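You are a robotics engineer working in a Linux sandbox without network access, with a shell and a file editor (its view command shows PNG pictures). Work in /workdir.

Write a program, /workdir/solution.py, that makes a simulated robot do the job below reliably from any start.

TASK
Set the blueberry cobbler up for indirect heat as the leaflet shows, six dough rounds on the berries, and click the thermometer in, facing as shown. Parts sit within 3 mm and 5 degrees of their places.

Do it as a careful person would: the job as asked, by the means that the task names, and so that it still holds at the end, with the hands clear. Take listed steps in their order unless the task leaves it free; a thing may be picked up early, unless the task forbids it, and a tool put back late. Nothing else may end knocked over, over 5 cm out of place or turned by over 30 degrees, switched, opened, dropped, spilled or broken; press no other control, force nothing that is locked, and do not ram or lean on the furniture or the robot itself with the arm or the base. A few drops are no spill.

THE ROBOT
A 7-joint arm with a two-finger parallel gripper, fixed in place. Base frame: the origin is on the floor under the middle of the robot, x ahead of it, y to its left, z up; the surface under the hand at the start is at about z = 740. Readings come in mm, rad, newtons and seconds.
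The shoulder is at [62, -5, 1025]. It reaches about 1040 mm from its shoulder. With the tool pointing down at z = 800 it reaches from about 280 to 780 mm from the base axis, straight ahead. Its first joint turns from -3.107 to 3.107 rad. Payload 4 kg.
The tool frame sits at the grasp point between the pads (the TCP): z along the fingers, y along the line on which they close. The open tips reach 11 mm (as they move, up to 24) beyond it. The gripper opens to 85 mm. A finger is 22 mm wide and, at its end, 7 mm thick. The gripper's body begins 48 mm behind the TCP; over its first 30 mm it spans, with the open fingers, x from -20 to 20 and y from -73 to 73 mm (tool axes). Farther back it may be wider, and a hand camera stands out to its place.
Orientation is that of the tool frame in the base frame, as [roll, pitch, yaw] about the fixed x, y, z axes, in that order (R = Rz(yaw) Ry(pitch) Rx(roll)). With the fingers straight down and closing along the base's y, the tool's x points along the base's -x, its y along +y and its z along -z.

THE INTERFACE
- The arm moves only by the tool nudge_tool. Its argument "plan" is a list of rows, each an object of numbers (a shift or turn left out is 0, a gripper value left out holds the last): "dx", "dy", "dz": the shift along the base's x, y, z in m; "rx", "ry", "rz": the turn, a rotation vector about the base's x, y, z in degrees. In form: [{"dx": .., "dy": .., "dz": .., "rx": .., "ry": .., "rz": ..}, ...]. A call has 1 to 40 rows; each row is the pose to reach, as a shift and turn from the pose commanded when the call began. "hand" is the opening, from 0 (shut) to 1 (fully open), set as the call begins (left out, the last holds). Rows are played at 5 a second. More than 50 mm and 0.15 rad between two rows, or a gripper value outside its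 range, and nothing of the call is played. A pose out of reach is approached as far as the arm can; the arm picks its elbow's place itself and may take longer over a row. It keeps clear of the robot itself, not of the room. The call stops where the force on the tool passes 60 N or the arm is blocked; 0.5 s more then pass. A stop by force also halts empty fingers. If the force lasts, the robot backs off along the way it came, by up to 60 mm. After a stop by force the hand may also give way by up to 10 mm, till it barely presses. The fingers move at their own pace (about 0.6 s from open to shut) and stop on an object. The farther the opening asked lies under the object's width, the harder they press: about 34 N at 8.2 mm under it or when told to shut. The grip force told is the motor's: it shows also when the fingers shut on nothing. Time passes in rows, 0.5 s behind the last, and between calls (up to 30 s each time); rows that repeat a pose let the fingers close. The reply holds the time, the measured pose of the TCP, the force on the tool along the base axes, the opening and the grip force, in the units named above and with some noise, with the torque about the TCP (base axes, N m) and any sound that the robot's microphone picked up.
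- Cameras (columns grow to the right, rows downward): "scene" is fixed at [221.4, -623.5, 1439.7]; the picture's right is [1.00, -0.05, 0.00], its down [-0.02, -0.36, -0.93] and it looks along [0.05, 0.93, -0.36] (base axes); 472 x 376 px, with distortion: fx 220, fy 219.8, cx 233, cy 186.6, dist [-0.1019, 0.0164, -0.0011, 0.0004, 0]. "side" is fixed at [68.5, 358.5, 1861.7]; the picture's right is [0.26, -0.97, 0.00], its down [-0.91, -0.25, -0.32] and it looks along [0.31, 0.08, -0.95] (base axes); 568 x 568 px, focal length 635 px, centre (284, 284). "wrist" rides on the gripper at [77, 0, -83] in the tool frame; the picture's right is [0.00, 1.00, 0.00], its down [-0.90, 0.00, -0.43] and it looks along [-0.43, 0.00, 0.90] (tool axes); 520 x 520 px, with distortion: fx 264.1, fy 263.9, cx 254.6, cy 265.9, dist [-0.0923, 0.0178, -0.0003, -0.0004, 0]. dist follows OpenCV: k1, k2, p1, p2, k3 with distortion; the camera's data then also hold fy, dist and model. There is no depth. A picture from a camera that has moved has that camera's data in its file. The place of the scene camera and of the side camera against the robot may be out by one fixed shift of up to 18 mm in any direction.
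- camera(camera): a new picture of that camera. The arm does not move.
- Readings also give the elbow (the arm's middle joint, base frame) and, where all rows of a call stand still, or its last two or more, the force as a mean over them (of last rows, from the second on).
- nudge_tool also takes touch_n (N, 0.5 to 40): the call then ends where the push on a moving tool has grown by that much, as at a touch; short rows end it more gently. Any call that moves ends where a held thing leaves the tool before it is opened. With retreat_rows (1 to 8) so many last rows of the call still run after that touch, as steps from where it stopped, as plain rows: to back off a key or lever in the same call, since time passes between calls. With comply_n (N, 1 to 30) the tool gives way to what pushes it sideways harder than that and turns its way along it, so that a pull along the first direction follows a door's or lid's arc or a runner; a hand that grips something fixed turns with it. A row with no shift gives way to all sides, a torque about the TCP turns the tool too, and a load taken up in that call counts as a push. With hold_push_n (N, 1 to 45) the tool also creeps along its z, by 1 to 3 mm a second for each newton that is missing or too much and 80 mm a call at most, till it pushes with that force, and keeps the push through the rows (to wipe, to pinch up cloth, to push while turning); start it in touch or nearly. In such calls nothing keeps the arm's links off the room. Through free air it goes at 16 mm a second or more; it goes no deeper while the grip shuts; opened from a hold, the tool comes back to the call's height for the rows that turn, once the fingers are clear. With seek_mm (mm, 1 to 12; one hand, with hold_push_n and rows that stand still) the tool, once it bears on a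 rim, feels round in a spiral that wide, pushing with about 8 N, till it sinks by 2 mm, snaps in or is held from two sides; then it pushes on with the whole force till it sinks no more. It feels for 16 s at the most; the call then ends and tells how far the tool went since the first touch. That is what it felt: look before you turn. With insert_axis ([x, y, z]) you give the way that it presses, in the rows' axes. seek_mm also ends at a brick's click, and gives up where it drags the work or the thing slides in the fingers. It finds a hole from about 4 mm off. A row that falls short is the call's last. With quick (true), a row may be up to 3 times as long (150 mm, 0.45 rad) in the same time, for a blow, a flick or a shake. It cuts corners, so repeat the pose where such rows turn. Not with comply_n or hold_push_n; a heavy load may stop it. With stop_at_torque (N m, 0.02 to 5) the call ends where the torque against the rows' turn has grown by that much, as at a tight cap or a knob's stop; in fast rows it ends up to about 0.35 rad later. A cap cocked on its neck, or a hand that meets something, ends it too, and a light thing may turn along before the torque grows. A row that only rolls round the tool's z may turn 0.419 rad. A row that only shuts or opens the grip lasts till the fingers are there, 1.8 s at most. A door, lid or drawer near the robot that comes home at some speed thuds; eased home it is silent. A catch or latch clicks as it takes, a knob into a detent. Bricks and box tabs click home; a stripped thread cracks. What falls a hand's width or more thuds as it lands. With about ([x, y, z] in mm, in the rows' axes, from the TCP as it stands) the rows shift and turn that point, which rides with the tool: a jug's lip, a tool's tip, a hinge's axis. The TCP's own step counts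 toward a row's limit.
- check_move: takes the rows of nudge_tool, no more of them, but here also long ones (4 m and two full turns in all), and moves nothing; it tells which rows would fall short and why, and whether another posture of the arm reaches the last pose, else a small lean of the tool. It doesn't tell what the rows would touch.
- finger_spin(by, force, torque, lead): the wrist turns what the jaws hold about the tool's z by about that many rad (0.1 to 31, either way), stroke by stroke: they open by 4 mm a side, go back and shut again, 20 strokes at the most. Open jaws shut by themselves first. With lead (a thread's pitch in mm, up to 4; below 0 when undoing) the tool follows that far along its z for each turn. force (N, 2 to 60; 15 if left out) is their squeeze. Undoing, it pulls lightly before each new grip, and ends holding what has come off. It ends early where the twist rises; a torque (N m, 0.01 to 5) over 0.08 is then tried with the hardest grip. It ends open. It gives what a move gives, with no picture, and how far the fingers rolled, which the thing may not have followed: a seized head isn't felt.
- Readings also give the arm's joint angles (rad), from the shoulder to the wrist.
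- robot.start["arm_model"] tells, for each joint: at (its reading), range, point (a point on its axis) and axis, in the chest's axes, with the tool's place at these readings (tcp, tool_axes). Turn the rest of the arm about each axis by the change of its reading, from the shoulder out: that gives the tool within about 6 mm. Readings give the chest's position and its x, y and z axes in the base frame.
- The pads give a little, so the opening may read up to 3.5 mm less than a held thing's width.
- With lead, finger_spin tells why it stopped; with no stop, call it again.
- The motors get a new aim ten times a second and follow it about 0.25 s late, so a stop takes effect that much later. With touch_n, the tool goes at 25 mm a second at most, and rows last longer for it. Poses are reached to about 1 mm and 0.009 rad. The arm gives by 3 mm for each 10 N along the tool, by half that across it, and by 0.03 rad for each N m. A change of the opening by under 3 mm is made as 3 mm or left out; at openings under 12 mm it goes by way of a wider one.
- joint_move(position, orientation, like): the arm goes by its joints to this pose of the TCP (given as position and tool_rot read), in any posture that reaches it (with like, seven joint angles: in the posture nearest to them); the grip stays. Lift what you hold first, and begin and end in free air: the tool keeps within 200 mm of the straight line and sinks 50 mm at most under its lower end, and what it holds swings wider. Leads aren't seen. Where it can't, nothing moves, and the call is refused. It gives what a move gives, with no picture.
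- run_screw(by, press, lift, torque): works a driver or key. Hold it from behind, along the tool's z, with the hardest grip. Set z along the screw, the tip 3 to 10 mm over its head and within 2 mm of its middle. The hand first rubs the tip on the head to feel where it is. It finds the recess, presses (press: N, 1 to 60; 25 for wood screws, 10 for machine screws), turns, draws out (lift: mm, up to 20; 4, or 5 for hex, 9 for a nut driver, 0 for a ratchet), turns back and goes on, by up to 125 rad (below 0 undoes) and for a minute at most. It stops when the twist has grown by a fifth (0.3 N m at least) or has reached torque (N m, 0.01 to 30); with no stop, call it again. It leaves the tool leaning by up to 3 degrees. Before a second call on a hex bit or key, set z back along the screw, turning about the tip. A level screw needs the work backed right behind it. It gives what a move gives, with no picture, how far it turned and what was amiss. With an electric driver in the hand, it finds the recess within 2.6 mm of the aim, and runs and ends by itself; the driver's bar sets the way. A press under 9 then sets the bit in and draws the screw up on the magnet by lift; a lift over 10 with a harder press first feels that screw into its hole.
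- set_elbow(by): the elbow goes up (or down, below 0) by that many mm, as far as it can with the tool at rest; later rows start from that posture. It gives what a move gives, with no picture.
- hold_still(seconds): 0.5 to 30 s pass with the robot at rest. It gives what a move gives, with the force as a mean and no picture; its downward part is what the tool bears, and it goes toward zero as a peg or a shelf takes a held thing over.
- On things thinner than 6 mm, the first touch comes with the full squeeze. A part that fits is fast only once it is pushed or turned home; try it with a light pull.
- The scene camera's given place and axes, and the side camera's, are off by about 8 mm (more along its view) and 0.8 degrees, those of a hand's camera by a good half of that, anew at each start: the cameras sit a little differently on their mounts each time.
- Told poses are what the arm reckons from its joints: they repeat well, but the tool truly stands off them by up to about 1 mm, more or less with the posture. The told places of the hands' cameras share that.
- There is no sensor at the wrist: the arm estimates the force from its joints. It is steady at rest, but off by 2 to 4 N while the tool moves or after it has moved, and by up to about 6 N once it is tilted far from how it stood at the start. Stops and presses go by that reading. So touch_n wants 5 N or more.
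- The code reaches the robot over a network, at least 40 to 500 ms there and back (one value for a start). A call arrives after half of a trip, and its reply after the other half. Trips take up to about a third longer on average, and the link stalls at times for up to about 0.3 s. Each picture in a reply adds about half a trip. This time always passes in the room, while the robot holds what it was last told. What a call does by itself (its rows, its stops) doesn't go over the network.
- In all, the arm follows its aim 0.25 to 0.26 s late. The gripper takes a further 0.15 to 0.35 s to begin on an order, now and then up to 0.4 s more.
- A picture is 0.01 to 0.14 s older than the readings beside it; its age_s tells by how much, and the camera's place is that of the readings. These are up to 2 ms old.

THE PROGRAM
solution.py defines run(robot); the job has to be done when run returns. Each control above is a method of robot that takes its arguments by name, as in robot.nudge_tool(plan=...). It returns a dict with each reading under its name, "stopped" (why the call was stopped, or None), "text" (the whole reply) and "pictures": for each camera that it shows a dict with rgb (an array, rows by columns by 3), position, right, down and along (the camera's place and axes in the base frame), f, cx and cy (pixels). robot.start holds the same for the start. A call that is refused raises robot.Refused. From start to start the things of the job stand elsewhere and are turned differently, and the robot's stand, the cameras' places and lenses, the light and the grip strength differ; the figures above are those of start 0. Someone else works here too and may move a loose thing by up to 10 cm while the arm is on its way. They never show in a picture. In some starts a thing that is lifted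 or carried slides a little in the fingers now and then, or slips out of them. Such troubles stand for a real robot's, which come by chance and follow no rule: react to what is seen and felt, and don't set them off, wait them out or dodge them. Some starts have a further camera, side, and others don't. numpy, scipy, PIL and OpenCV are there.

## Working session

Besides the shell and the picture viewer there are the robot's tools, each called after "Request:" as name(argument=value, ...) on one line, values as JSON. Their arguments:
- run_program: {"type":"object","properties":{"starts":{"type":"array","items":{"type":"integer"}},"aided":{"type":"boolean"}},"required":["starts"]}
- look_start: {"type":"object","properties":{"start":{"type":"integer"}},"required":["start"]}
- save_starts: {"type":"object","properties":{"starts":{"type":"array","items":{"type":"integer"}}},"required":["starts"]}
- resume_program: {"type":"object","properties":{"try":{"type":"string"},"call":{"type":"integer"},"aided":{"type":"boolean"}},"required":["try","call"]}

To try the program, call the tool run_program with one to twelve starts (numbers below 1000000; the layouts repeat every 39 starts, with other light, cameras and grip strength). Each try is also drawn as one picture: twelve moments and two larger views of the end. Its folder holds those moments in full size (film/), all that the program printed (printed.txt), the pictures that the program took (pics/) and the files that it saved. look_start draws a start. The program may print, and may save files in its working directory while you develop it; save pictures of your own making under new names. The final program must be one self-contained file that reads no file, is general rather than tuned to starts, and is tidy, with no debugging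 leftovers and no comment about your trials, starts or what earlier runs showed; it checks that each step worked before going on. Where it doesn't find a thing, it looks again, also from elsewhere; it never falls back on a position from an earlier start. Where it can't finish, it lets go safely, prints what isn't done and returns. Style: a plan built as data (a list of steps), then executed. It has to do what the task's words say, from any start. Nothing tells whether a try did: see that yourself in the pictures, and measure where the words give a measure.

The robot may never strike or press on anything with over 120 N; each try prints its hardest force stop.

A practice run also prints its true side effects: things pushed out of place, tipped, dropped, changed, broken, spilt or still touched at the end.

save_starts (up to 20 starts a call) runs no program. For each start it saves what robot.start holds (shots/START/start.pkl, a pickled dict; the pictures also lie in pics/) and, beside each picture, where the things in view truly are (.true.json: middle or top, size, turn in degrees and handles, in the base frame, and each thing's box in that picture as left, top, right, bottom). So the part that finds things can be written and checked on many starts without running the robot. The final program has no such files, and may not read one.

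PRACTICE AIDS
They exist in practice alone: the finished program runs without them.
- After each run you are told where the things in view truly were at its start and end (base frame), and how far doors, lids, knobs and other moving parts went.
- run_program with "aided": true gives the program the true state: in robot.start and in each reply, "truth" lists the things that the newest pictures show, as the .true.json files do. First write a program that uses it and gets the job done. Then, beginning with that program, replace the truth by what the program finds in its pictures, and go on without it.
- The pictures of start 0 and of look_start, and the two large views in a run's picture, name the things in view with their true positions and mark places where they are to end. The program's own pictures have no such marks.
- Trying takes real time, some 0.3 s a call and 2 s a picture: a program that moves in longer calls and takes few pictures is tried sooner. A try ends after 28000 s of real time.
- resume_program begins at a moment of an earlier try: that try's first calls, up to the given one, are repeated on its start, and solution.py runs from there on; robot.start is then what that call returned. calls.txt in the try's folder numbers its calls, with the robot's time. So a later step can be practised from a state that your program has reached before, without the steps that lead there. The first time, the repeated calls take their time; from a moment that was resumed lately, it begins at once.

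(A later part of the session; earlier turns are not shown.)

```bash
cd /workdir && cat src/p5_parts.py src/p6_looking.py src/p8_plan.py
```

```text
# ---------------------------------------------------------------------------------------------------- parts and grips

# `tool` is the tool's pose in the part's frame. The fingers come in at the opening `enter`, are told to go to `shut`,
# then read within `reads`, and let go at `leave`.
Grip = namedtuple("Grip", "tool enter shut reads leave cost")
LEANS = (0, 12, -12, 24, 35, 45)
UPRIGHT = turn("y", 90)


def pads(orientation, spot, width, ahead=0.):
    """The tool with its fingertips, `width` apart, at `spot`, and then moved `ahead` along their ends."""
    return shift(*spot) @ orientation @ shift(x=ahead, z=-fingertip(width))


def sine(angle):
    return np.sin(np.radians(angle))


SHIELD_GRIPS = [
    Grip(pads(hand(along + back, lean), (*wall, 5 + abs(sine(lean)) * (11 - 12 * abs(sine(lean)))), 3, 12 * sine(lean)),
         25, 0, (1.5, 7), 25, cost + abs(lean) / 150)
    for wall, along, cost in (((0, -78.5), 0, 0), ((113.5, 0), 90, .3)) for back in (0, 180) for lean in LEANS]
TRIVET_GRIPS = [Grip(pads(hand(90, lean), (0, 0, 22), 48), 55, 30, (44, 51), 55, abs(lean) / 100) for lean in LEANS]
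DISH_GRIPS = [
    Grip(pads(turn("x", 18) @ hand(towards, lean), (0, -59.4, 34.2 + 11 * abs(sine(lean))), 8),
         25, 0, (2, 12), 25, abs(lean) / 40)
    for towards in (0, 180) for lean in (0, 10, -10, 20)]
ROUND_GRIPS = [Grip(pads(hand(0, lean), (0, 0, 12), 41, 8 * sine(lean)), enter, 38.5, (36, 44), 46.5, cost + abs(lean) / 100)
               for enter, cost in ((58, 0), (50, .3)) for lean in LEANS]
RIM_GRIPS = [Grip(pads(hand(towards, lean), (0, 0, max(-3.5, 11 * abs(sine(lean)) - 10)), 46, 7 * sine(lean)),
                  enter, 30, (42, 49), 58, cost + abs(lean) / 100 + abs(sine(towards)) / 4)
             for enter, cost in ((60, 0), (53, .3)) for towards in (0, 25, -25, 180, 155, -155, 45, -45, 135, -135)
             for lean in (*LEANS, 55, 65)]
STANDING_GRIPS = [Grip(pads(hand(0, lean), (7, 0, 2.5), 46), opening, 30, (42, 49), opening, cost + narrow)
                  for lean, cost in ((50, 0), (42, .2), (56, .2)) for opening, narrow in ((60, 0), (53, .2))]
FACE_GRIPS = [Grip(inverse(UPRIGHT) @ pads(hand(towards, lean), (0, 0, 7), 14), 34, 0, (11, 18), 34, abs(lean) / 60)
              for towards in (90, -90) for lean in (0, 12, -12, 24, 35)]

# How a held part may slip: from one of the `guesses` on, with a `freedom` as in `fit`. A
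# slip is made up for once a shift or turn passes its `notice`; those without one vanish as the part is set down.
Slipping = namedtuple("Slipping", "shape guesses freedom notice")
NEVER = np.inf
WALL_SLIPS = [shift(x=-6), shift(x=6), shift(z=6), *[turn("x", angle) for angle in (-18, -12, -6, 6, 12, 18)],
              *[turn("y", sign * angle) for angle in range(4, 41, 4) for sign in (-1, 1)]]
DIAL_SLIPS = [*[shift(**{axis: by}) for axis in "xz" for by in (-5, 5)],
              *[turn("y", pitch) @ turn("z", spin) for pitch in range(-30, 31, 10) for spin in range(-21, 22, 7)]]
SHIELD_SLIPPING = Slipping(SHIELD, WALL_SLIPS, vec(3, .5, 3, 5, 5, .5), vec(2.7, NEVER, 2.7, NEVER, 3, NEVER))
TRIVET_SLIPPING = SHIELD_SLIPPING._replace(shape=TRIVET)
DISH_SLIPPING = SHIELD_SLIPPING._replace(shape=DISH, notice=vec(2.7, NEVER, 2.7, 2.4, 3, NEVER))
DIAL_SLIPPING = Slipping(HELD_THERMOMETER, DIAL_SLIPS, vec(2, .5, 2, 1, 3, 3), vec(2.7, NEVER, 2.7, NEVER, 3.5, 2.5))

# `afar` is the shape to search for and `sure` the support that counts as seen. `levels` are the heights over the
# table at which the part may lie flat; the last is the one in the stack.
Part = namedtuple("Part", "shape afar sure levels solids grips slipping", defaults=((), None))

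GRATE_PART = Part(GRATE, GRATE, .5, (0,), [
    slab(146, 96, 0, GRATE_TOP), slab(10.5, 10.5, 0, SOCKET_TOP, 10.5, at=SOCKET_PLACE[:2]),
    *[slab(14, 14, 0, 26, at=(x - 14, y)) for x in (-110, 110) for y in (-75, 75)]])
SHIELD_PART = Part(SHIELD, SHIELD, .7, (0, 17.4), [slab(115, 80, 0, 3, 10), slab(115, 80, 0, 20, 10, 3)],
                   SHIELD_GRIPS, SHIELD_SLIPPING)
TRIVET_PART = Part(TRIVET, TRIVET, .7, (0, 21.2), [slab(109.5, 74.5, 0, 30)], TRIVET_GRIPS, TRIVET_SLIPPING)
DISH_PART = Part(DISH, DISH, .48, (0, 51.2), [
    slab(88, 59, 0, 34, 20), slab(94, 65.5, 0, 50.5, 24, 5.7), *[slab(15, 28, 42, 50, at=(x, 0)) for x in (-112, 112)]],
    DISH_GRIPS, DISH_SLIPPING)
ROUND_PART = Part(ROUND, ROUND_FROM_AFAR, .5, (0, 8, 17.4, 85.2), [slab(22, 22, 0, 20, 22)], ROUND_GRIPS)
THERMOMETER_PART = Part(THERMOMETER, DIAL, .62, (7.7, 15.7, 25.1), [
    slab(23, 23, -7.5, 7.5, 23), slab(16, 4, -4, 4, at=(39, 0)), slab(3, 8, -7.5, 7.5, at=(37, 0))],
    RIM_GRIPS, DIAL_SLIPPING)
BOARD_PART = Part(BOARD, BOARD, .45, (0,), [slab(115, 65, 0, 8)])
BLOCK_PART = Part(BLOCK, BLOCK, .85, (0,), [slab(30, 30, 0, 22)])
LEAFLET_PART = Part(LEAFLET, LEAFLET_FOOT, .7, (2,), [
    Solid(turn("x", 63) @ shift(0, 149, -20), vec(214, 152, 22), 0, 0), slab(214, 60, 0, 140, at=(0, 135))])


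class Thing:
    """A part on the table. `spot` is its place on the grate once its turn has come."""

    def __init__(self, part, pose=None):
        self.part, self.pose, self.spot = part, pose, None
        self.name = part.shape.name
        self.small = min(part.shape.size[:2]) < 30

    def solids(self):
        return posed(self.pose, self.part.solids)

    def top(self):
        return apply(self.pose, (0, 0, self.part.shape.size[2]))

    def footprint(self):
        return self.pose, self.part.shape.size

    def spins(self):
        """The turns that leave the thing looking the same."""
        return [turn("z", angle) for angle in np.arange(0, 360, self.part.shape.symmetry or 7.5)]

    def turned_like(self, other):
        """Of the poses that leave the thing looking the same, the one nearest to the other pose."""
        return min((self.pose @ spin for spin in self.spins()), key=lambda pose: gap(pose, other)[1])


# ---------------------------------------------------------------------------------------------------- looking about

TABLE_HEIGHT = 740.
WANTED = [(LEAFLET_PART, False), (SHIELD_PART, True), (DISH_PART, True), (TRIVET_PART, True), *[(ROUND_PART, True)] * 6,
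          (THERMOMETER_PART, True), (BLOCK_PART, False), (BOARD_PART, False)]
# Views of the grate, as spin and slant; spots to look at, along the grate and away from the robot.
GRATE_VIEWS = (-100, 0), (-50, 25), (0, 0), (45, -20), (95, 0)
FIRST_SPOTS = (300, -10), (0, -150), (-280, -110)
ALL_SPOTS = (-360, 40), (-330, -200), (0, -220), (330, -200), (360, 110), (0, 0)


def raised(tool, lift):
    inward = unit((SHOULDER - place(tool)) * (1, 1, 0))
    return max((shift(*lift * (UP + k * inward)) @ tool for k in (0, .5, 1)), key=lambda pose: min(ease(pose), 0))


class Bench:
    """What is known of the table, and the moves of the empty hand that find it out."""

    def __init__(self, robot):
        self.arm = Arm(robot)
        self.table = TABLE_HEIGHT
        self.things, self.walls = [], []
        self.grate = self.area = None

    def all_of(self, part):
        return [thing for thing in self.things if thing.part is part]

    def solids(self, but=None):
        fixed = [slab(2000, 2000, self.table - 50, self.table), slab(60, 60, 0, SHOULDER[2] + 70, 60, at=SHOULDER[:2])]
        return fixed + self.walls + [solid for thing in self.things if thing is not but for solid in thing.solids()]

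    def front(self):
        """The grate's pose, turned so that y points away from the robot."""
        away = self.grate.pose[:3, 1] @ (place(self.grate.pose) - SHOULDER) > 0
        return self.grate.pose @ turn("z", 0 if away else 180)

    def room(self, tools):
        return clearances(swept(tools, hand_points(round(self.arm.opening))), self.solids()).min()

    def travel(self, goal):
        start = self.arm.pose
        needed = min(30, self.room([start]) - 3, self.room([goal]) - 3)
        length, angle = gap(start, goal)
        if length < 130 and angle < 20 and self.room([blend(start, goal, k / 8) for k in range(8)]) > needed:
            return self.arm.go(goal)
        for lift in (0, 60, 130, 200):
            first, last = raised(start, lift), raised(goal, lift)
            joints = joints_for(first) if lift else self.arm.joints
            if self.room([tool_at(q) for q in np.linspace(joints, joints_for(last), 24)]) > needed:
                break
        if lift:
            self.arm.go(first)
        self.arm.swing(last)
        if lift:
            self.arm.go(goal)

    def view(self, target, height, spin=0., slant=0., aside=0.):
        """A shot of the target, from as nearly straight above as the arm and the room allow."""
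        azimuth = bearing(target)
        sideways = turn("z", azimuth)[:3, 1]
        for outward in (0, 6, -6, 12, -12, 18, -18, 24, -24, 30, 36, 42):
            for more in (0, 35, -35):
                tool = turn(sideways, -outward) @ hand(azimuth + spin + more, 10 + slant)
                sight = (tool @ turn("y", -10))[:3, 2]
                tool[:3, 3] = target - height * sight + aside * sideways - apply(tool, place(CAMERA))
                if ease(tool) > .03 and self.room([tool]) > 25:
                    self.travel(tool)
                    return self.arm.shoot()
        raise Trouble("there is no way to look there")

    def views(self, spots, height):
        shots = []
        for target in apply(self.front(), [(*spot, 0) for spot in spots]):
            with suppress(Trouble):
                shots.append(self.view(target, height))
        return shots

    def sight(self, thing, shots, guess):
        """Fits a thing from a guess; one that seems to lie flat on something is fitted as lying flat."""
        shape = thing.part.shape
        spin = 1 if shape.symmetry else NO_SPIN
        if shape is THERMOMETER:
            loose = fit_thermometer(shots, guess)
        elif shape is LEAFLET:
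            return fit(shape, shots, guess, vec(30, 30, 3, 1, 1, 10), 10.)
        else:
            loose = fit(shape, shots, guess, LOOSE * spin)
        if shape is ROUND and not is_dough(shots[0], loose.pose):
            loose = loose._replace(support=.68 * loose.support)
        drop = min(self.table + vec(*thing.part.levels) - loose.pose[2, 3], key=abs)
        if abs(drop) < 4 and tilt(loose.pose) < (9 if thing.small else 3):
            flat = fit(shape, shots, shift(z=drop) @ level(loose.pose), FLAT * spin, 3.)
            if flat.support > loose.support - .1:
                return loose._replace(pose=flat.pose)
        return loose

    def seek(self, thing, shots, centre, radius):
        """The pose of a thing within `radius` of `centre`, or None where the shots don't show it."""
        part = thing.part
        others = [other for other in self.things if other is not thing and other.part is not BOARD_PART
                  and (thing.small or not other.small)]
        guesses = [] if thing.pose is None else [thing.pose]
        for height in part.levels[:1] if thing.pose is None else part.levels:
            taken = [other.footprint() for other in others if abs(other.pose[2, 3] - self.table - height) < 12]
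            guesses += search(part.afar, shots, vec(*centre[:2], self.table + height), radius, 3, taken)
        if part is THERMOMETER_PART:
            guesses += [face @ shift(z=-7) for shot in shots for face in plain_discs(shot, 21.3, self.table + 19)
                        if np.linalg.norm((place(face) - centre)[:2]) < radius]
        sightings = [self.sight(thing, best_shots(shots, part.shape, guess, 2), guess) for guess in guesses]
        dev_seek(thing, sightings)  #dev
        sightings = [sighting for sighting in sightings if sighting.support > part.sure and sighting.doubt < 4
                     and not any(other.small and gap(other.pose, sighting.pose)[0] < 19 for other in others)]
        return max(sightings, key=lambda sighting: sighting.support).pose if sightings else None

    def locate(self, thing):
        """Looks at a thing from above and returns the shots. Where it has gone, looks nearby and then everywhere."""
        wider = [[apply(inverse(self.front()), place(thing.pose))[:2]], ALL_SPOTS]
        for _ in range(5):
            shots = ([self.view(thing.top(), 190, aside=aside) for aside in (-60, 60)] if thing.small
                     else [self.view(thing.top(), 250)])
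            pose = self.seek(thing, shots, place(thing.pose), 110)
            if pose is not None and gap(pose, thing.pose)[0] < 30:
                thing.pose = pose
                return shots
            while pose is None and wider:
                pose = self.seek(thing, shots + self.views(wider.pop(0), 340), place(self.grate.pose), 600)
            if pose is None:
                break
            thing.pose = pose
        raise Trouble(f"the {thing.name} isn't to be found")

    def find_grate(self):
        """Looks out over the table in one direction after another, and returns the shots."""
        start = bearing(place(self.arm.pose))
        foot = vec(*SHOULDER[:2], self.table)
        shots = []
        for azimuth in sorted(range(-75, 76, 30), key=lambda azimuth: abs(azimuth - .65 * start)):
            ahead, tool = turn("z", azimuth)[:3, 0], hand(azimuth, 25)
            tool[:3, 3] = foot + 480 * ahead + 500 * UP - apply(tool, place(CAMERA))
            self.travel(tool)
            shot = self.arm.shoot()
            shots.append(shot)
            best = best_fit(GRATE, [shot], search(GRATE, [shot], foot + 620 * ahead, 350, 3), vec(30, 30, 10, 1, 1, 15))
            log("far view", azimuth, best.support)  #dev
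            if best.support > .8 and shot.shows(shot.project(apply(best.pose, GRATE.edges[0].points))).mean() > .8:
                self.grate = Thing(GRATE_PART, level(best.pose))
                self.things = [self.grate]
                return shots
        raise Trouble("the grate isn't to be found")

    def survey(self):
        """Finds the grate, how the camera sits on the hand, and all the other things."""
        self.arm.mount, self.things, self.walls = None, [], []
        shots = self.find_grate()
        close = [self.view(self.grate.top(), 315, spin, slant) for spin, slant in GRATE_VIEWS]
        shots += close + self.views(FIRST_SPOTS, 420)
        self.arm.mount = find_mount(shots)
        for shot in shots:
            shot.seat(self.arm.mount)
        grate = fit(GRATE, close, self.grate.pose, vec(30, 30, 10, .01, .01, 15), 10.)
        grate = best_fit(GRATE, close, [grate.pose @ shift(x) for x in (-20, 0, 20)], vec(30, 30, 10, .01, .01, 15))
        ends = [level(grate.pose) @ spin for spin in self.grate.spins()]
        sockets = [fit(SOCKET, close, end @ shift(*SOCKET_PLACE), vec(1, 1, .1, .01, .01, .01), 3.).support for end in ends]
        log("grate", place(grate.pose), yaw(grate.pose), grate.support, sockets, len(shots))  #dev
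        if grate.support < GRATE_PART.sure or max(sockets) < min(sockets) + .15:
            raise Trouble("the grate and its socket don't show clearly")
        self.grate.pose = ends[np.argmax(sockets)]
        self.table = self.grate.pose[2, 3]
        further = [ALL_SPOTS]
        for part, needed in WANTED:
            thing = Thing(part)
            pose = self.seek(thing, shots, place(self.grate.pose), 560)
            if pose is None and needed and further:
                shots += self.views(further.pop(), 320)
                pose = self.seek(thing, shots, place(self.grate.pose), 600)
            if pose is not None:
                thing.pose = pose
                self.things.append(thing)
                dev_truth("found", thing)  #dev
            elif needed:
                raise Trouble(f"a {thing.name} isn't to be found")
        self.fence_off()

    def fence_off(self):
        """The table is known to reach under all the things; what stands beyond them to the sides isn't known."""
        points = np.vstack([surface(thing.solids(), 30) for thing in self.things])
        self.area = cv2.convexHull(points[:, :2].astype(np.float32))
        along = apply(inverse(self.grate.pose), points)[:, 0]
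        self.walls = posed(self.grate.pose, [slab(200, 600, 0, 330, at=(x, 0)) for x in (along.min() - 270, along.max() + 270)])


# ---------------------------------------------------------------------------------------------------- the plan

Step = namedtuple("Step", "aim action arguments", defaults=((),))
PLAN = [
    Step("finding the grate and the parts", Job.survey),
    Step("freeing the parts to be lifted", Job.clear_parts),
    Step("the heat shield on the grate", Job.stack, (SHIELD_PART,)),
    Step("the trivet in the shield", Job.stack, (TRIVET_PART,)),
    Step("the dish on the trivet", Job.stack, (DISH_PART,)),
    *[Step(f"the {row} {column} dough round", Job.stack, (ROUND_PART, (x, y)))
      for row, y in (("front", -28), ("back", 28)) for column, x in (("middle", 0), ("left", -56), ("right", 56))],
    Step("the thermometer clicked in, facing the front", Job.click_in),
    Step("the last look over the cobbler", Job.look_over),
]
ATTEMPTS = 6


def carry_out(job, step):
    for _ in range(ATTEMPTS):
        try:
            step.action(job, *step.arguments)
            return True
        except (Trouble, job.arm.robot.Refused) as trouble:
            print(f"Trouble with {step.aim}: {trouble}.")
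            job.let_go()
    return False


def run(robot):
    job = Job(robot)
    plan = dev_start(job, PLAN)  #dev
    for number, step in enumerate(PLAN):
        if step not in plan: continue  #dev
        dev_step(job, step)  #dev
        if not carry_out(job, step):
            print("Not done: " + "; ".join(step.aim for step in PLAN[number:]) + ".")
            return
    dev_step(job, None)  #dev
    print("Done.")
```

```bash
cd /workdir && cat src/p4_arm.py src/p3_room.py dev/hooks.py dev/e2.py build.py
```

```text
# ---------------------------------------------------------------------------------------------------- the arm

class Trouble(Exception):
    """Something didn't go as planned. The step may be tried again."""


ROW_KEYS = "dx", "dy", "dz", "rx", "ry", "rz"
ROWS_A_SECOND, MOST_ROWS, TURN_SPEED = 5, 40, 38.


class Arm:
    def __init__(self, robot):
        self.robot = robot
        self.mount = None
        self.read(robot.start)

    def read(self, reply):
        self.reply = reply
        self.pose = shift(*reply["position"])
        self.pose[:3, :3] = Rotation.from_euler("xyz", reply["tool_rot"]).as_matrix()
        self.joints = vec(*reply["joint angles"])
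        self.opening = reply["opening"]

    def shoot(self):
        reply = self.robot.camera(camera="wrist")
        shot = Shot(reply["pictures"]["wrist"], self.opening, self.mount)
        dev_shot(self, reply, shot)  #dev
        return shot

    def nudge(self, poses, **options):
        """Plays the poses as rows and tells whether they ran to their end."""
        rows = [np.r_[(place(pose) - place(self.pose)) / 1000, rotation_between(self.pose, pose)] for pose in poses]
        self.read(self.robot.nudge_tool(plan=[dict(zip(ROW_KEYS, map(float, row))) for row in rows], **options))
        dev_nudge(self, poses, options)  #dev
        return not self.reply["stopped"] and "out of reach" not in self.reply["text"]

    def follow(self, poses, speed=200., **options):
        """Goes through the poses, starting and stopping gently, and tells whether it got to the last."""
        poses = [self.pose, *poses]
        legs = [gap(a, b) for a, b in zip(poses, poses[1:])]
        clock = np.cumsum([0] + [max(length / speed, angle / TURN_SPEED, 1e-3) for length, angle in legs])
        needed = 1.5 * ROWS_A_SECOND * clock[-1]
        calls = int(np.ceil(needed / (MOST_ROWS - 1)))
        beats = np.linspace(0, 1, int(np.ceil(needed / calls)) + 1)[1:]
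        for call in range(calls):
            times = (call + beats ** 2 * (3 - 2 * beats)) / calls * clock[-1]
            marks = np.minimum(np.interp(times, clock, range(len(poses))), len(legs) - 1e-9)
            rows = [blend(poses[int(mark)], poses[int(mark) + 1], mark % 1) for mark in marks]
            if not self.nudge(rows + rows[-1:], **options):
                return False
        return True

    def go(self, *poses, speed=200., **options):
        if not self.follow(poses, speed, **options):
            raise Trouble(f"the arm stopped short ({self.reply['stopped'] or 'out of reach'})")

    def swing(self, goal):
        """Goes by the joints to the posture with the elbow straight up."""
        joints = joints_for(goal)
        angles = Rotation.from_matrix(goal[:3, :3]).as_euler("xyz")
        try:
            self.read(self.robot.joint_move(position=place(goal).tolist(), orientation=angles.tolist(),
                                            like=joints.tolist()))
        except self.robot.Refused:
            log("joint_move refused", place(goal), joints)  #dev
            self.go(*[tool_at(q) for q in np.linspace(self.joints, joints, 30)[1:]])
        if gap(self.pose, goal)[0] > 15:
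            raise Trouble("the arm didn't get where it was sent")

    def set_opening(self, opening):
        for _ in range(3):
            if self.nudge([self.pose] * 3, hand=opening / FULL_OPENING):
                break

    def heard_click(self):
        return any(word in line for line in self.reply["text"].splitlines() if line.startswith("heard")
                   for word in ("snap", "click"))


# ---------------------------------------------------------------------------------------------------- room to move

# A box with round upright corners; with a `wall`, only a ring of that thickness.
Solid = namedtuple("Solid", "pose half corner wall")


def slab(a, b, bottom, top, corner=0., wall=0., at=(0, 0)):
    return Solid(shift(*at, (bottom + top) / 2), vec(a, b, (top - bottom) / 2), corner, wall)


def posed(pose, solids):
    return [solid._replace(pose=pose @ solid.pose) for solid in solids]


def box_distance(excess):
    return np.linalg.norm(np.maximum(excess, 0), axis=-1) + np.minimum(excess.max(-1), 0)


def distance(solid, points):
    """How far the points lie outside a solid; inside it, below 0."""
    excess = abs((points - place(solid.pose)) @ solid.pose[:3, :3]) - solid.half
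    sideways = box_distance(excess[..., :2] + solid.corner) - solid.corner
    if solid.wall:
        sideways = abs(sideways + solid.wall / 2) - solid.wall / 2
    return box_distance(np.stack([sideways, excess[..., 2]], -1))


def clearances(points, solids, horizon=60.):
    """The least distance of the points from each of the solids, as far as the horizon."""
    points = points.reshape(-1, 3)
    gaps = []
    for solid in solids:
        reach = abs(solid.pose[:3, :3]) @ solid.half + horizon
        near = points[(abs(points - place(solid.pose)) < reach).all(1)]
        gaps.append(min(distance(solid, near).min(), horizon) if len(near) else horizon)
    return np.array(gaps)


def surface(solids, spacing):
    """Points all over the outside of the solids."""
    clouds = []
    for solid in solids:
        ticks = [np.linspace(-half, half, int(np.ceil(2 * half / spacing)) + 1) for half in solid.half]
        points = np.stack(np.meshgrid(*ticks), -1).reshape(-1, 3)
        points = points[(abs(points) > solid.half - 1e-6).any(1)]
        inner = np.clip(points[:, :2], solid.corner - solid.half[:2], solid.half[:2] - solid.corner)
        beyond = points[:, :2] - inner
        points[:, :2] = inner + unit(beyond) * np.minimum(np.linalg.norm(beyond, axis=1, keepdims=True), solid.corner)
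        clouds.append(apply(solid.pose, points))
    return np.vstack(clouds)


HAND_BODY = surface([slab(46, 46, -350, -78, 46), slab(21, 17, -115, -77, at=(82, 0)),
                     slab(20, 20, -130, -85, at=(-37, 0)), slab(40, 46, -180, -125, 15, at=(40, 0))], 24)


@lru_cache
def hand_points(opening):
    """Points all over the hand, in the tool's frame."""
    sections = finger_sections(opening)
    sections = np.vstack([sections, (sections[1:] + sections[:-1]) / 2])
    return np.vstack([HAND_BODY, [(x * half, side * y, z) for z, half, *ys in sections for y in ys
                                  for x in (-1, -.5, 0, .5, 1) for side in (-1, 1)]])


def swept(poses, points):
    return np.array([apply(pose, points) for pose in poses])


def backed(tool, by):
    """The tool drawn back as nearly upwards as it can go without the pads moving across their faces."""
    closing = tool[:3, 1]
    return shift(*by * unit(UP - closing[2] * closing)) @ tool


def risk(tool, opening, solids):
    """How awkward and tight it is to work at this pose: infinite where it is out of reach or the hand won't fit."""
    slack = min(ease(tool), ease(backed(tool, 60)))
    if slack < -.2:
        return np.inf
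    gaps = clearances(apply(tool, hand_points(opening)), solids, 25.)
    if gaps.min() < 0:
        return np.inf
    return np.exp(-gaps / 3).sum() + .3 * np.exp(-slack / .1) + .02 * abs(joints_for(tool)[6])


# ---- dev hooks
import pickle, time, os
np.set_printoptions(precision=1, suppress=True, linewidth=250)
DEV = dict(n=0, truth=[], arm=None, log=None)
RESUME = None
def fmt(v):
    if isinstance(v, (float, np.floating)): return '%.2f' % v
    if isinstance(v, (tuple, list)): return '(' + ' '.join(fmt(x) for x in v) + ')'
    return str(v)
def log(*a):
    if DEV['log'] is None: DEV['log'] = open('log.txt', 'a')
    DEV['log'].write(' '.join(fmt(x) for x in a) + '\n'); DEV['log'].flush()
_print = print
def print(*a):
    _print(*a); log('!!', *a)
def dev_shot(arm, reply, shot):
    DEV['n'] += 1; DEV['truth'] = reply.get('truth') or []
    pic = dict(reply['pictures']['wrist']); pic['rgb'] = cv2.imencode('.png', pic['rgb'])[1]
    with open('shots.pkl', 'ab') as f: pickle.dump(dict(n=DEV['n'], pic=pic, opening=arm.opening, mount=arm.mount, truth=DEV['truth'], tool=arm.pose, t=arm.reply['time_s']), f)
def dev_nudge(arm, poses, options):
    if arm.reply['elbow'][2] < 1080 and gap(poses[0], poses[-1])[0] > 30: log('    elbow', arm.reply['elbow'], arm.joints)
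    r = arm.reply; heard = [l for l in r['text'].splitlines() if l.startswith('heard')]
    if r['stopped'] or heard or 'out of reach' in r['text']:
        log('    nudge', r['time_s'], str(r['stopped'])[:50], heard, 'reach!' * ('out of reach' in r['text']), gap(arm.pose, poses[-1]), r['wrist_force'], r['opening'], r['gripper_force'])
def true_of(thing, pose):
    key = {'heat shield': 'shield', 'dough round': 'round', 'grate': 'baking', 'block': 'stand'}.get(thing.name, thing.name)
    mid = apply(pose, {'thermometer': (15.5, 0, 0), 'leaflet': (0, 96, 132), 'grate': (0, 0, 17)}.get(thing.name, (0, 0, thing.part.shape.size[2] / 2)))
    L = [t for t in DEV['truth'] if key in t['name']]
    if not L: return ''
    t = min(L, key=lambda t: np.linalg.norm(mid - t['centre']))
    return 'err %s yaw %.1f truetilt %s' % (mid - t['centre'], 0 if thing.name == 'dough round' else wrap(2 * (yaw(pose) - t['yaw'] - 90 * (thing.name == 'thermometer'))) / 2, t['tilt'])
def dev_truth(tag, thing):
    log('  #%d' % DEV['n'], tag, thing.name, place(thing.pose), 'tilt %.1f' % tilt(thing.pose), true_of(thing, thing.pose))
def dev_seek(thing, sightings):
    log('    seek', thing.name, sorted([s.support for s in sightings])[::-1][:6])
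def dev_hold(job, before, seen):
    h = job.hold
    log('  #%d' % DEV['n'], 'hold', seen, job.arm.opening, job.arm.reply['gripper_force'], true_of(h.thing, h.thing.pose))
    with open('holds.pkl', 'ab') as f: pickle.dump(dict(n=DEV['n'], kind='hold', name=h.thing.name, expected=job.arm.pose @ before, seen=h.thing.pose), f)
def dev_extra(job, kind):
    job.arm.shoot(); h = job.hold
    log('  #%d' % DEV['n'], kind, true_of(h.thing, job.arm.pose @ h.offset))
    with open('holds.pkl', 'ab') as f: pickle.dump(dict(n=DEV['n'], kind=kind, name=h.thing.name, expected=job.arm.pose @ h.offset, grate=job.grate.pose), f)
def dev_inspect(job, thing, sighting):
    DEV.setdefault('seen', {}); key = (thing.name, thing.spot); m = job.miss(thing)
    if abs(DEV['seen'].get(key, -9) - m) < .5 and sighting.support > thing.part.sure: return
    DEV['seen'][key] = m
    log('  #%d' % DEV['n'], 'sits', thing.name, thing.spot, sighting.support, 'miss', job.miss(thing), (place(thing.pose) - place(job.places_of(thing)[0]))[:2], true_of(thing, sighting.pose))
PARTS = {p.shape.name: p for p in (GRATE_PART, SHIELD_PART, TRIVET_PART, DISH_PART, ROUND_PART, THERMOMETER_PART, BOARD_PART, BLOCK_PART, LEAFLET_PART)}
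def dev_step(job, step):
    log('==', step and step.aim, 't', job.arm.reply['time_s'])
    state = dict(aim=step and step.aim, t=job.arm.reply['time_s'], mount=job.arm.mount, table=job.table, area=job.area, walls=[tuple(w) for w in job.walls], things=[(t.name, t.pose, t.spot) for t in job.things])
    with open('states.pkl', 'ab') as f: pickle.dump(state, f)
def dev_start(job, plan):
    if RESUME is None: return plan
    s = pickle.loads(RESUME); job.arm.mount = s['mount']; job.table = s['table']; job.area = s['area']; job.walls = [Solid(*w) for w in s['walls']]
    for n, pose, spot in s['things']:
        t = Thing(PARTS[n], pose); t.spot = spot; job.things.append(t)
    job.grate = job.things[0]
    return plan[[p.aim for p in plan].index(s['aim']):]


def run(robot):
    job = Job(robot); dev_start(job, PLAN); arm = job.arm
    thing, = job.all_of(DISH_PART)
    for roll, dz in [(20, d) for d in (-1.5, 0, 1.5, 3, 4.5, 6)] + [(24, d) for d in (0, 2, 4, 6)] + [(16, d) for d in (0, 2, 4)]:
        job.locate(thing)
        g = Grip(pads(turn("x", roll) @ hand(0), (0, -58.3 - .15 * dz, 33.6 + dz), 8), 25, 0, (2, 12), 25, 0)
        g2 = g._replace(tool=pads(turn("x", roll) @ hand(180), (0, -58.3 - .15 * dz, 33.6 + dz), 8))
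        grip, goal = job.choose(thing, [g, g2], [thing.pose @ s for s in thing.spins()])
        job.hover(thing, grip); p0 = thing.pose
        job.close_on(thing, grip); o = arm.opening; at = arm.pose
        arm.follow([shift(z=30) @ arm.pose], 60)
        robot.hold_still(seconds=2)
        arm.shoot(); t = [t for t in DEV['truth'] if 'dish' in t['name']][0]
        log('EXP', roll, dz, o, arm.opening, arm.reply['gripper_force'], 'tilt', t['tilt'], (t['centre'] - apply(arm.pose @ job.hold.offset, (0, 0, 26))) @ p0[:3, :3])
        arm.follow([shift(z=-2) @ at], 40, touch_n=10)
        job.release(); thing.pose = p0
"""build.py [final] | [resume RUN AIM-PART]"""
import glob, sys, pickle
src = ''.join(open(f).read() for f in sorted(glob.glob('/workdir/src/p*.py')))
if 'final' in sys.argv:
    src = ''.join(l for l in src.splitlines(True) if not l.rstrip().endswith('#dev'))
else:
    src += open('/workdir/dev/hooks.py').read()
    if 'resume' in sys.argv:
        f = open(f'/workdir/runs/{sys.argv[2]}/states.pkl', 'rb')
        while True:
            s = pickle.load(f)
            if sys.argv[3] in s['aim']: break
        src += 'RESUME = %r\n' % pickle.dumps(s)
        calls = [l.split() for l in open(f'/workdir/runs/{sys.argv[2]}/calls.txt')]
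        print(s['aim'], s['t'], [c for c in calls if abs(float(c[1]) - s['t']) < 1])
if 'exp' in sys.argv: src += open(sys.argv[sys.argv.index('exp') + 1]).read()
compile(src, 'solution.py', 'exec')
open('/workdir/solution.py', 'w').write(src)
```

```bash
cd /workdir && cat dev/lib.py | head -80; ls runs | tail -8; ls runs/022_start3; grep -n "dough round t" runs/022_start3/log.txt
```

```text
import pickle,glob,sys,time,os
exec(''.join(open(f).read() for f in sorted(glob.glob('/workdir/src/p[12]*.py'))))
np.set_printoptions(precision=2,suppress=True,linewidth=200)
def oldmount(x): return twist(np.r_[x[:3],np.degrees(x[3:]/100)])
def dataset(f,mount=None):
    d=pickle.load(open(f,'rb')); S={k:Shot(v['pic'],85.2,mount) for k,v in d.items()}; T={}
    for v in d.values():
        for t in v['truth']: T[(t['name'],tuple(t['centre']))]=t
    return S,list(T.values())
FILES=sorted(glob.glob('/workdir/runs/01[45]_*/data.pkl'))
def tr(T,n): return [t for t in T if n in t['name']]
def tpose(t,z=740): return shift(*t['centre'][:2],z)@turn('z',t['yaw'])
def show(shot,items,size=480,S=4,gain=1.,pad=12,matches=True,text=''):
    im=cv2.resize(np.clip(255*(shot.rgb/255)**(1/gain),0,255).astype('u1'),None,fx=S,fy=S,interpolation=cv2.INTER_CUBIC); U=[]
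    for shape,pose in items:
        for e in shape.edges: U.append(shot.project(apply(pose,e.points)))
    U=(np.vstack(U)+.5)*S-.5; lo=np.clip(U.min(0)-pad*S,0,500*S).astype(int); hi=np.clip(U.max(0)+pad*S,20*S,520*S).astype(int); hi=np.maximum(hi,lo+20)
    im=im[lo[1]:hi[1],lo[0]:hi[0]]; k=size/max(im.shape[:2]); im=cv2.resize(im,None,fx=k,fy=k,interpolation=cv2.INTER_AREA)
    for u in (U-lo)*k: cv2.circle(im,tuple(int(c*16) for c in np.clip(u,-9999,9999)),14,(255,0,0),-1,cv2.LINE_AA,4)
    o=np.zeros((size,size,3),'u1'); o[:im.shape[0],:im.shape[1]]=im[:size,:size]; cv2.putText(o,text,(3,14),0,.5,(255,0,255),1); return o
def sheet(ims,n,f='/workdir/dev/v2.png'):
    ims=list(ims)
    while len(ims)%n: ims.append(ims[0]*0)
    cv2.imwrite(f,np.vstack([np.hstack(ims[i:i+n]) for i in range(0,len(ims),n)])[...,::-1])
_M={}
def calibrated(f):
    p='/workdir/dev/mounts.pkl'; M=pickle.load(open(p,'rb')) if os.path.exists(p) else {}
    if f not in M:
        S,T=dataset(f); M[f]=find_mount([s for k,s in S.items() if k[0] in 'gz' or k in ('s0','s1','s2','start')]); pickle.dump(M,open(p,'wb'))
    return dataset(f,M[f])
def stream(f):
    out=[]; f=open(f,'rb')
    while True:
        try: out.append(pickle.load(f))
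        except EOFError: return out
def shots_of(run):
    D=stream(f'/workdir/runs/{run}/shots.pkl'); mount=D[-1]['mount']; S={}
    for d in D:
        pic=dict(d['pic']); pic['rgb']=cv2.imdecode(pic['rgb'],1)
        s=Shot(pic,d['opening'],mount); s.truth=d['truth']; s.arm=d['tool']; s.t=d['t']; S[d['n']]=s
    return S
SHAPES={s.name:s for s in (GRATE,SHIELD,TRIVET,DISH,ROUND,THERMOMETER)}
def terr(shot,name,pose):
    key={'heat shield':'shield','dough round':'round','grate':'baking'}.get(name,name)
    mid=apply(pose,{'thermometer':(15.5,0,0),'grate':(0,0,17)}.get(name,(0,0,SHAPES[name].size[2]/2)))
    L=[t for t in shot.truth if key in t['name']]
    if not L: return None
    t=min(L,key=lambda t:np.linalg.norm(mid-t['centre']))
    return np.r_[mid-t['centre'], 0 if name=='dough round' else wrap(2*(yaw(pose)-t['yaw']))/2, tilt(pose), t['tilt']].round(1)
020_start35
021_start35
022_start2
022_start20
022_start3
022_start34
022_start35
022_start36
calls.txt
film
film.png
holds.pkl
log.txt
pics
printed.txt
shots.pkl
solution.py
states.pkl
125:== the front middle dough round t 313.60
140:== the front left dough round t 350.60
187:== the front right dough round t 480.40
201:== the back middle dough round t 516.90
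227:== the back left dough round t 580.00
240:== the back right dough round t 620.30
```

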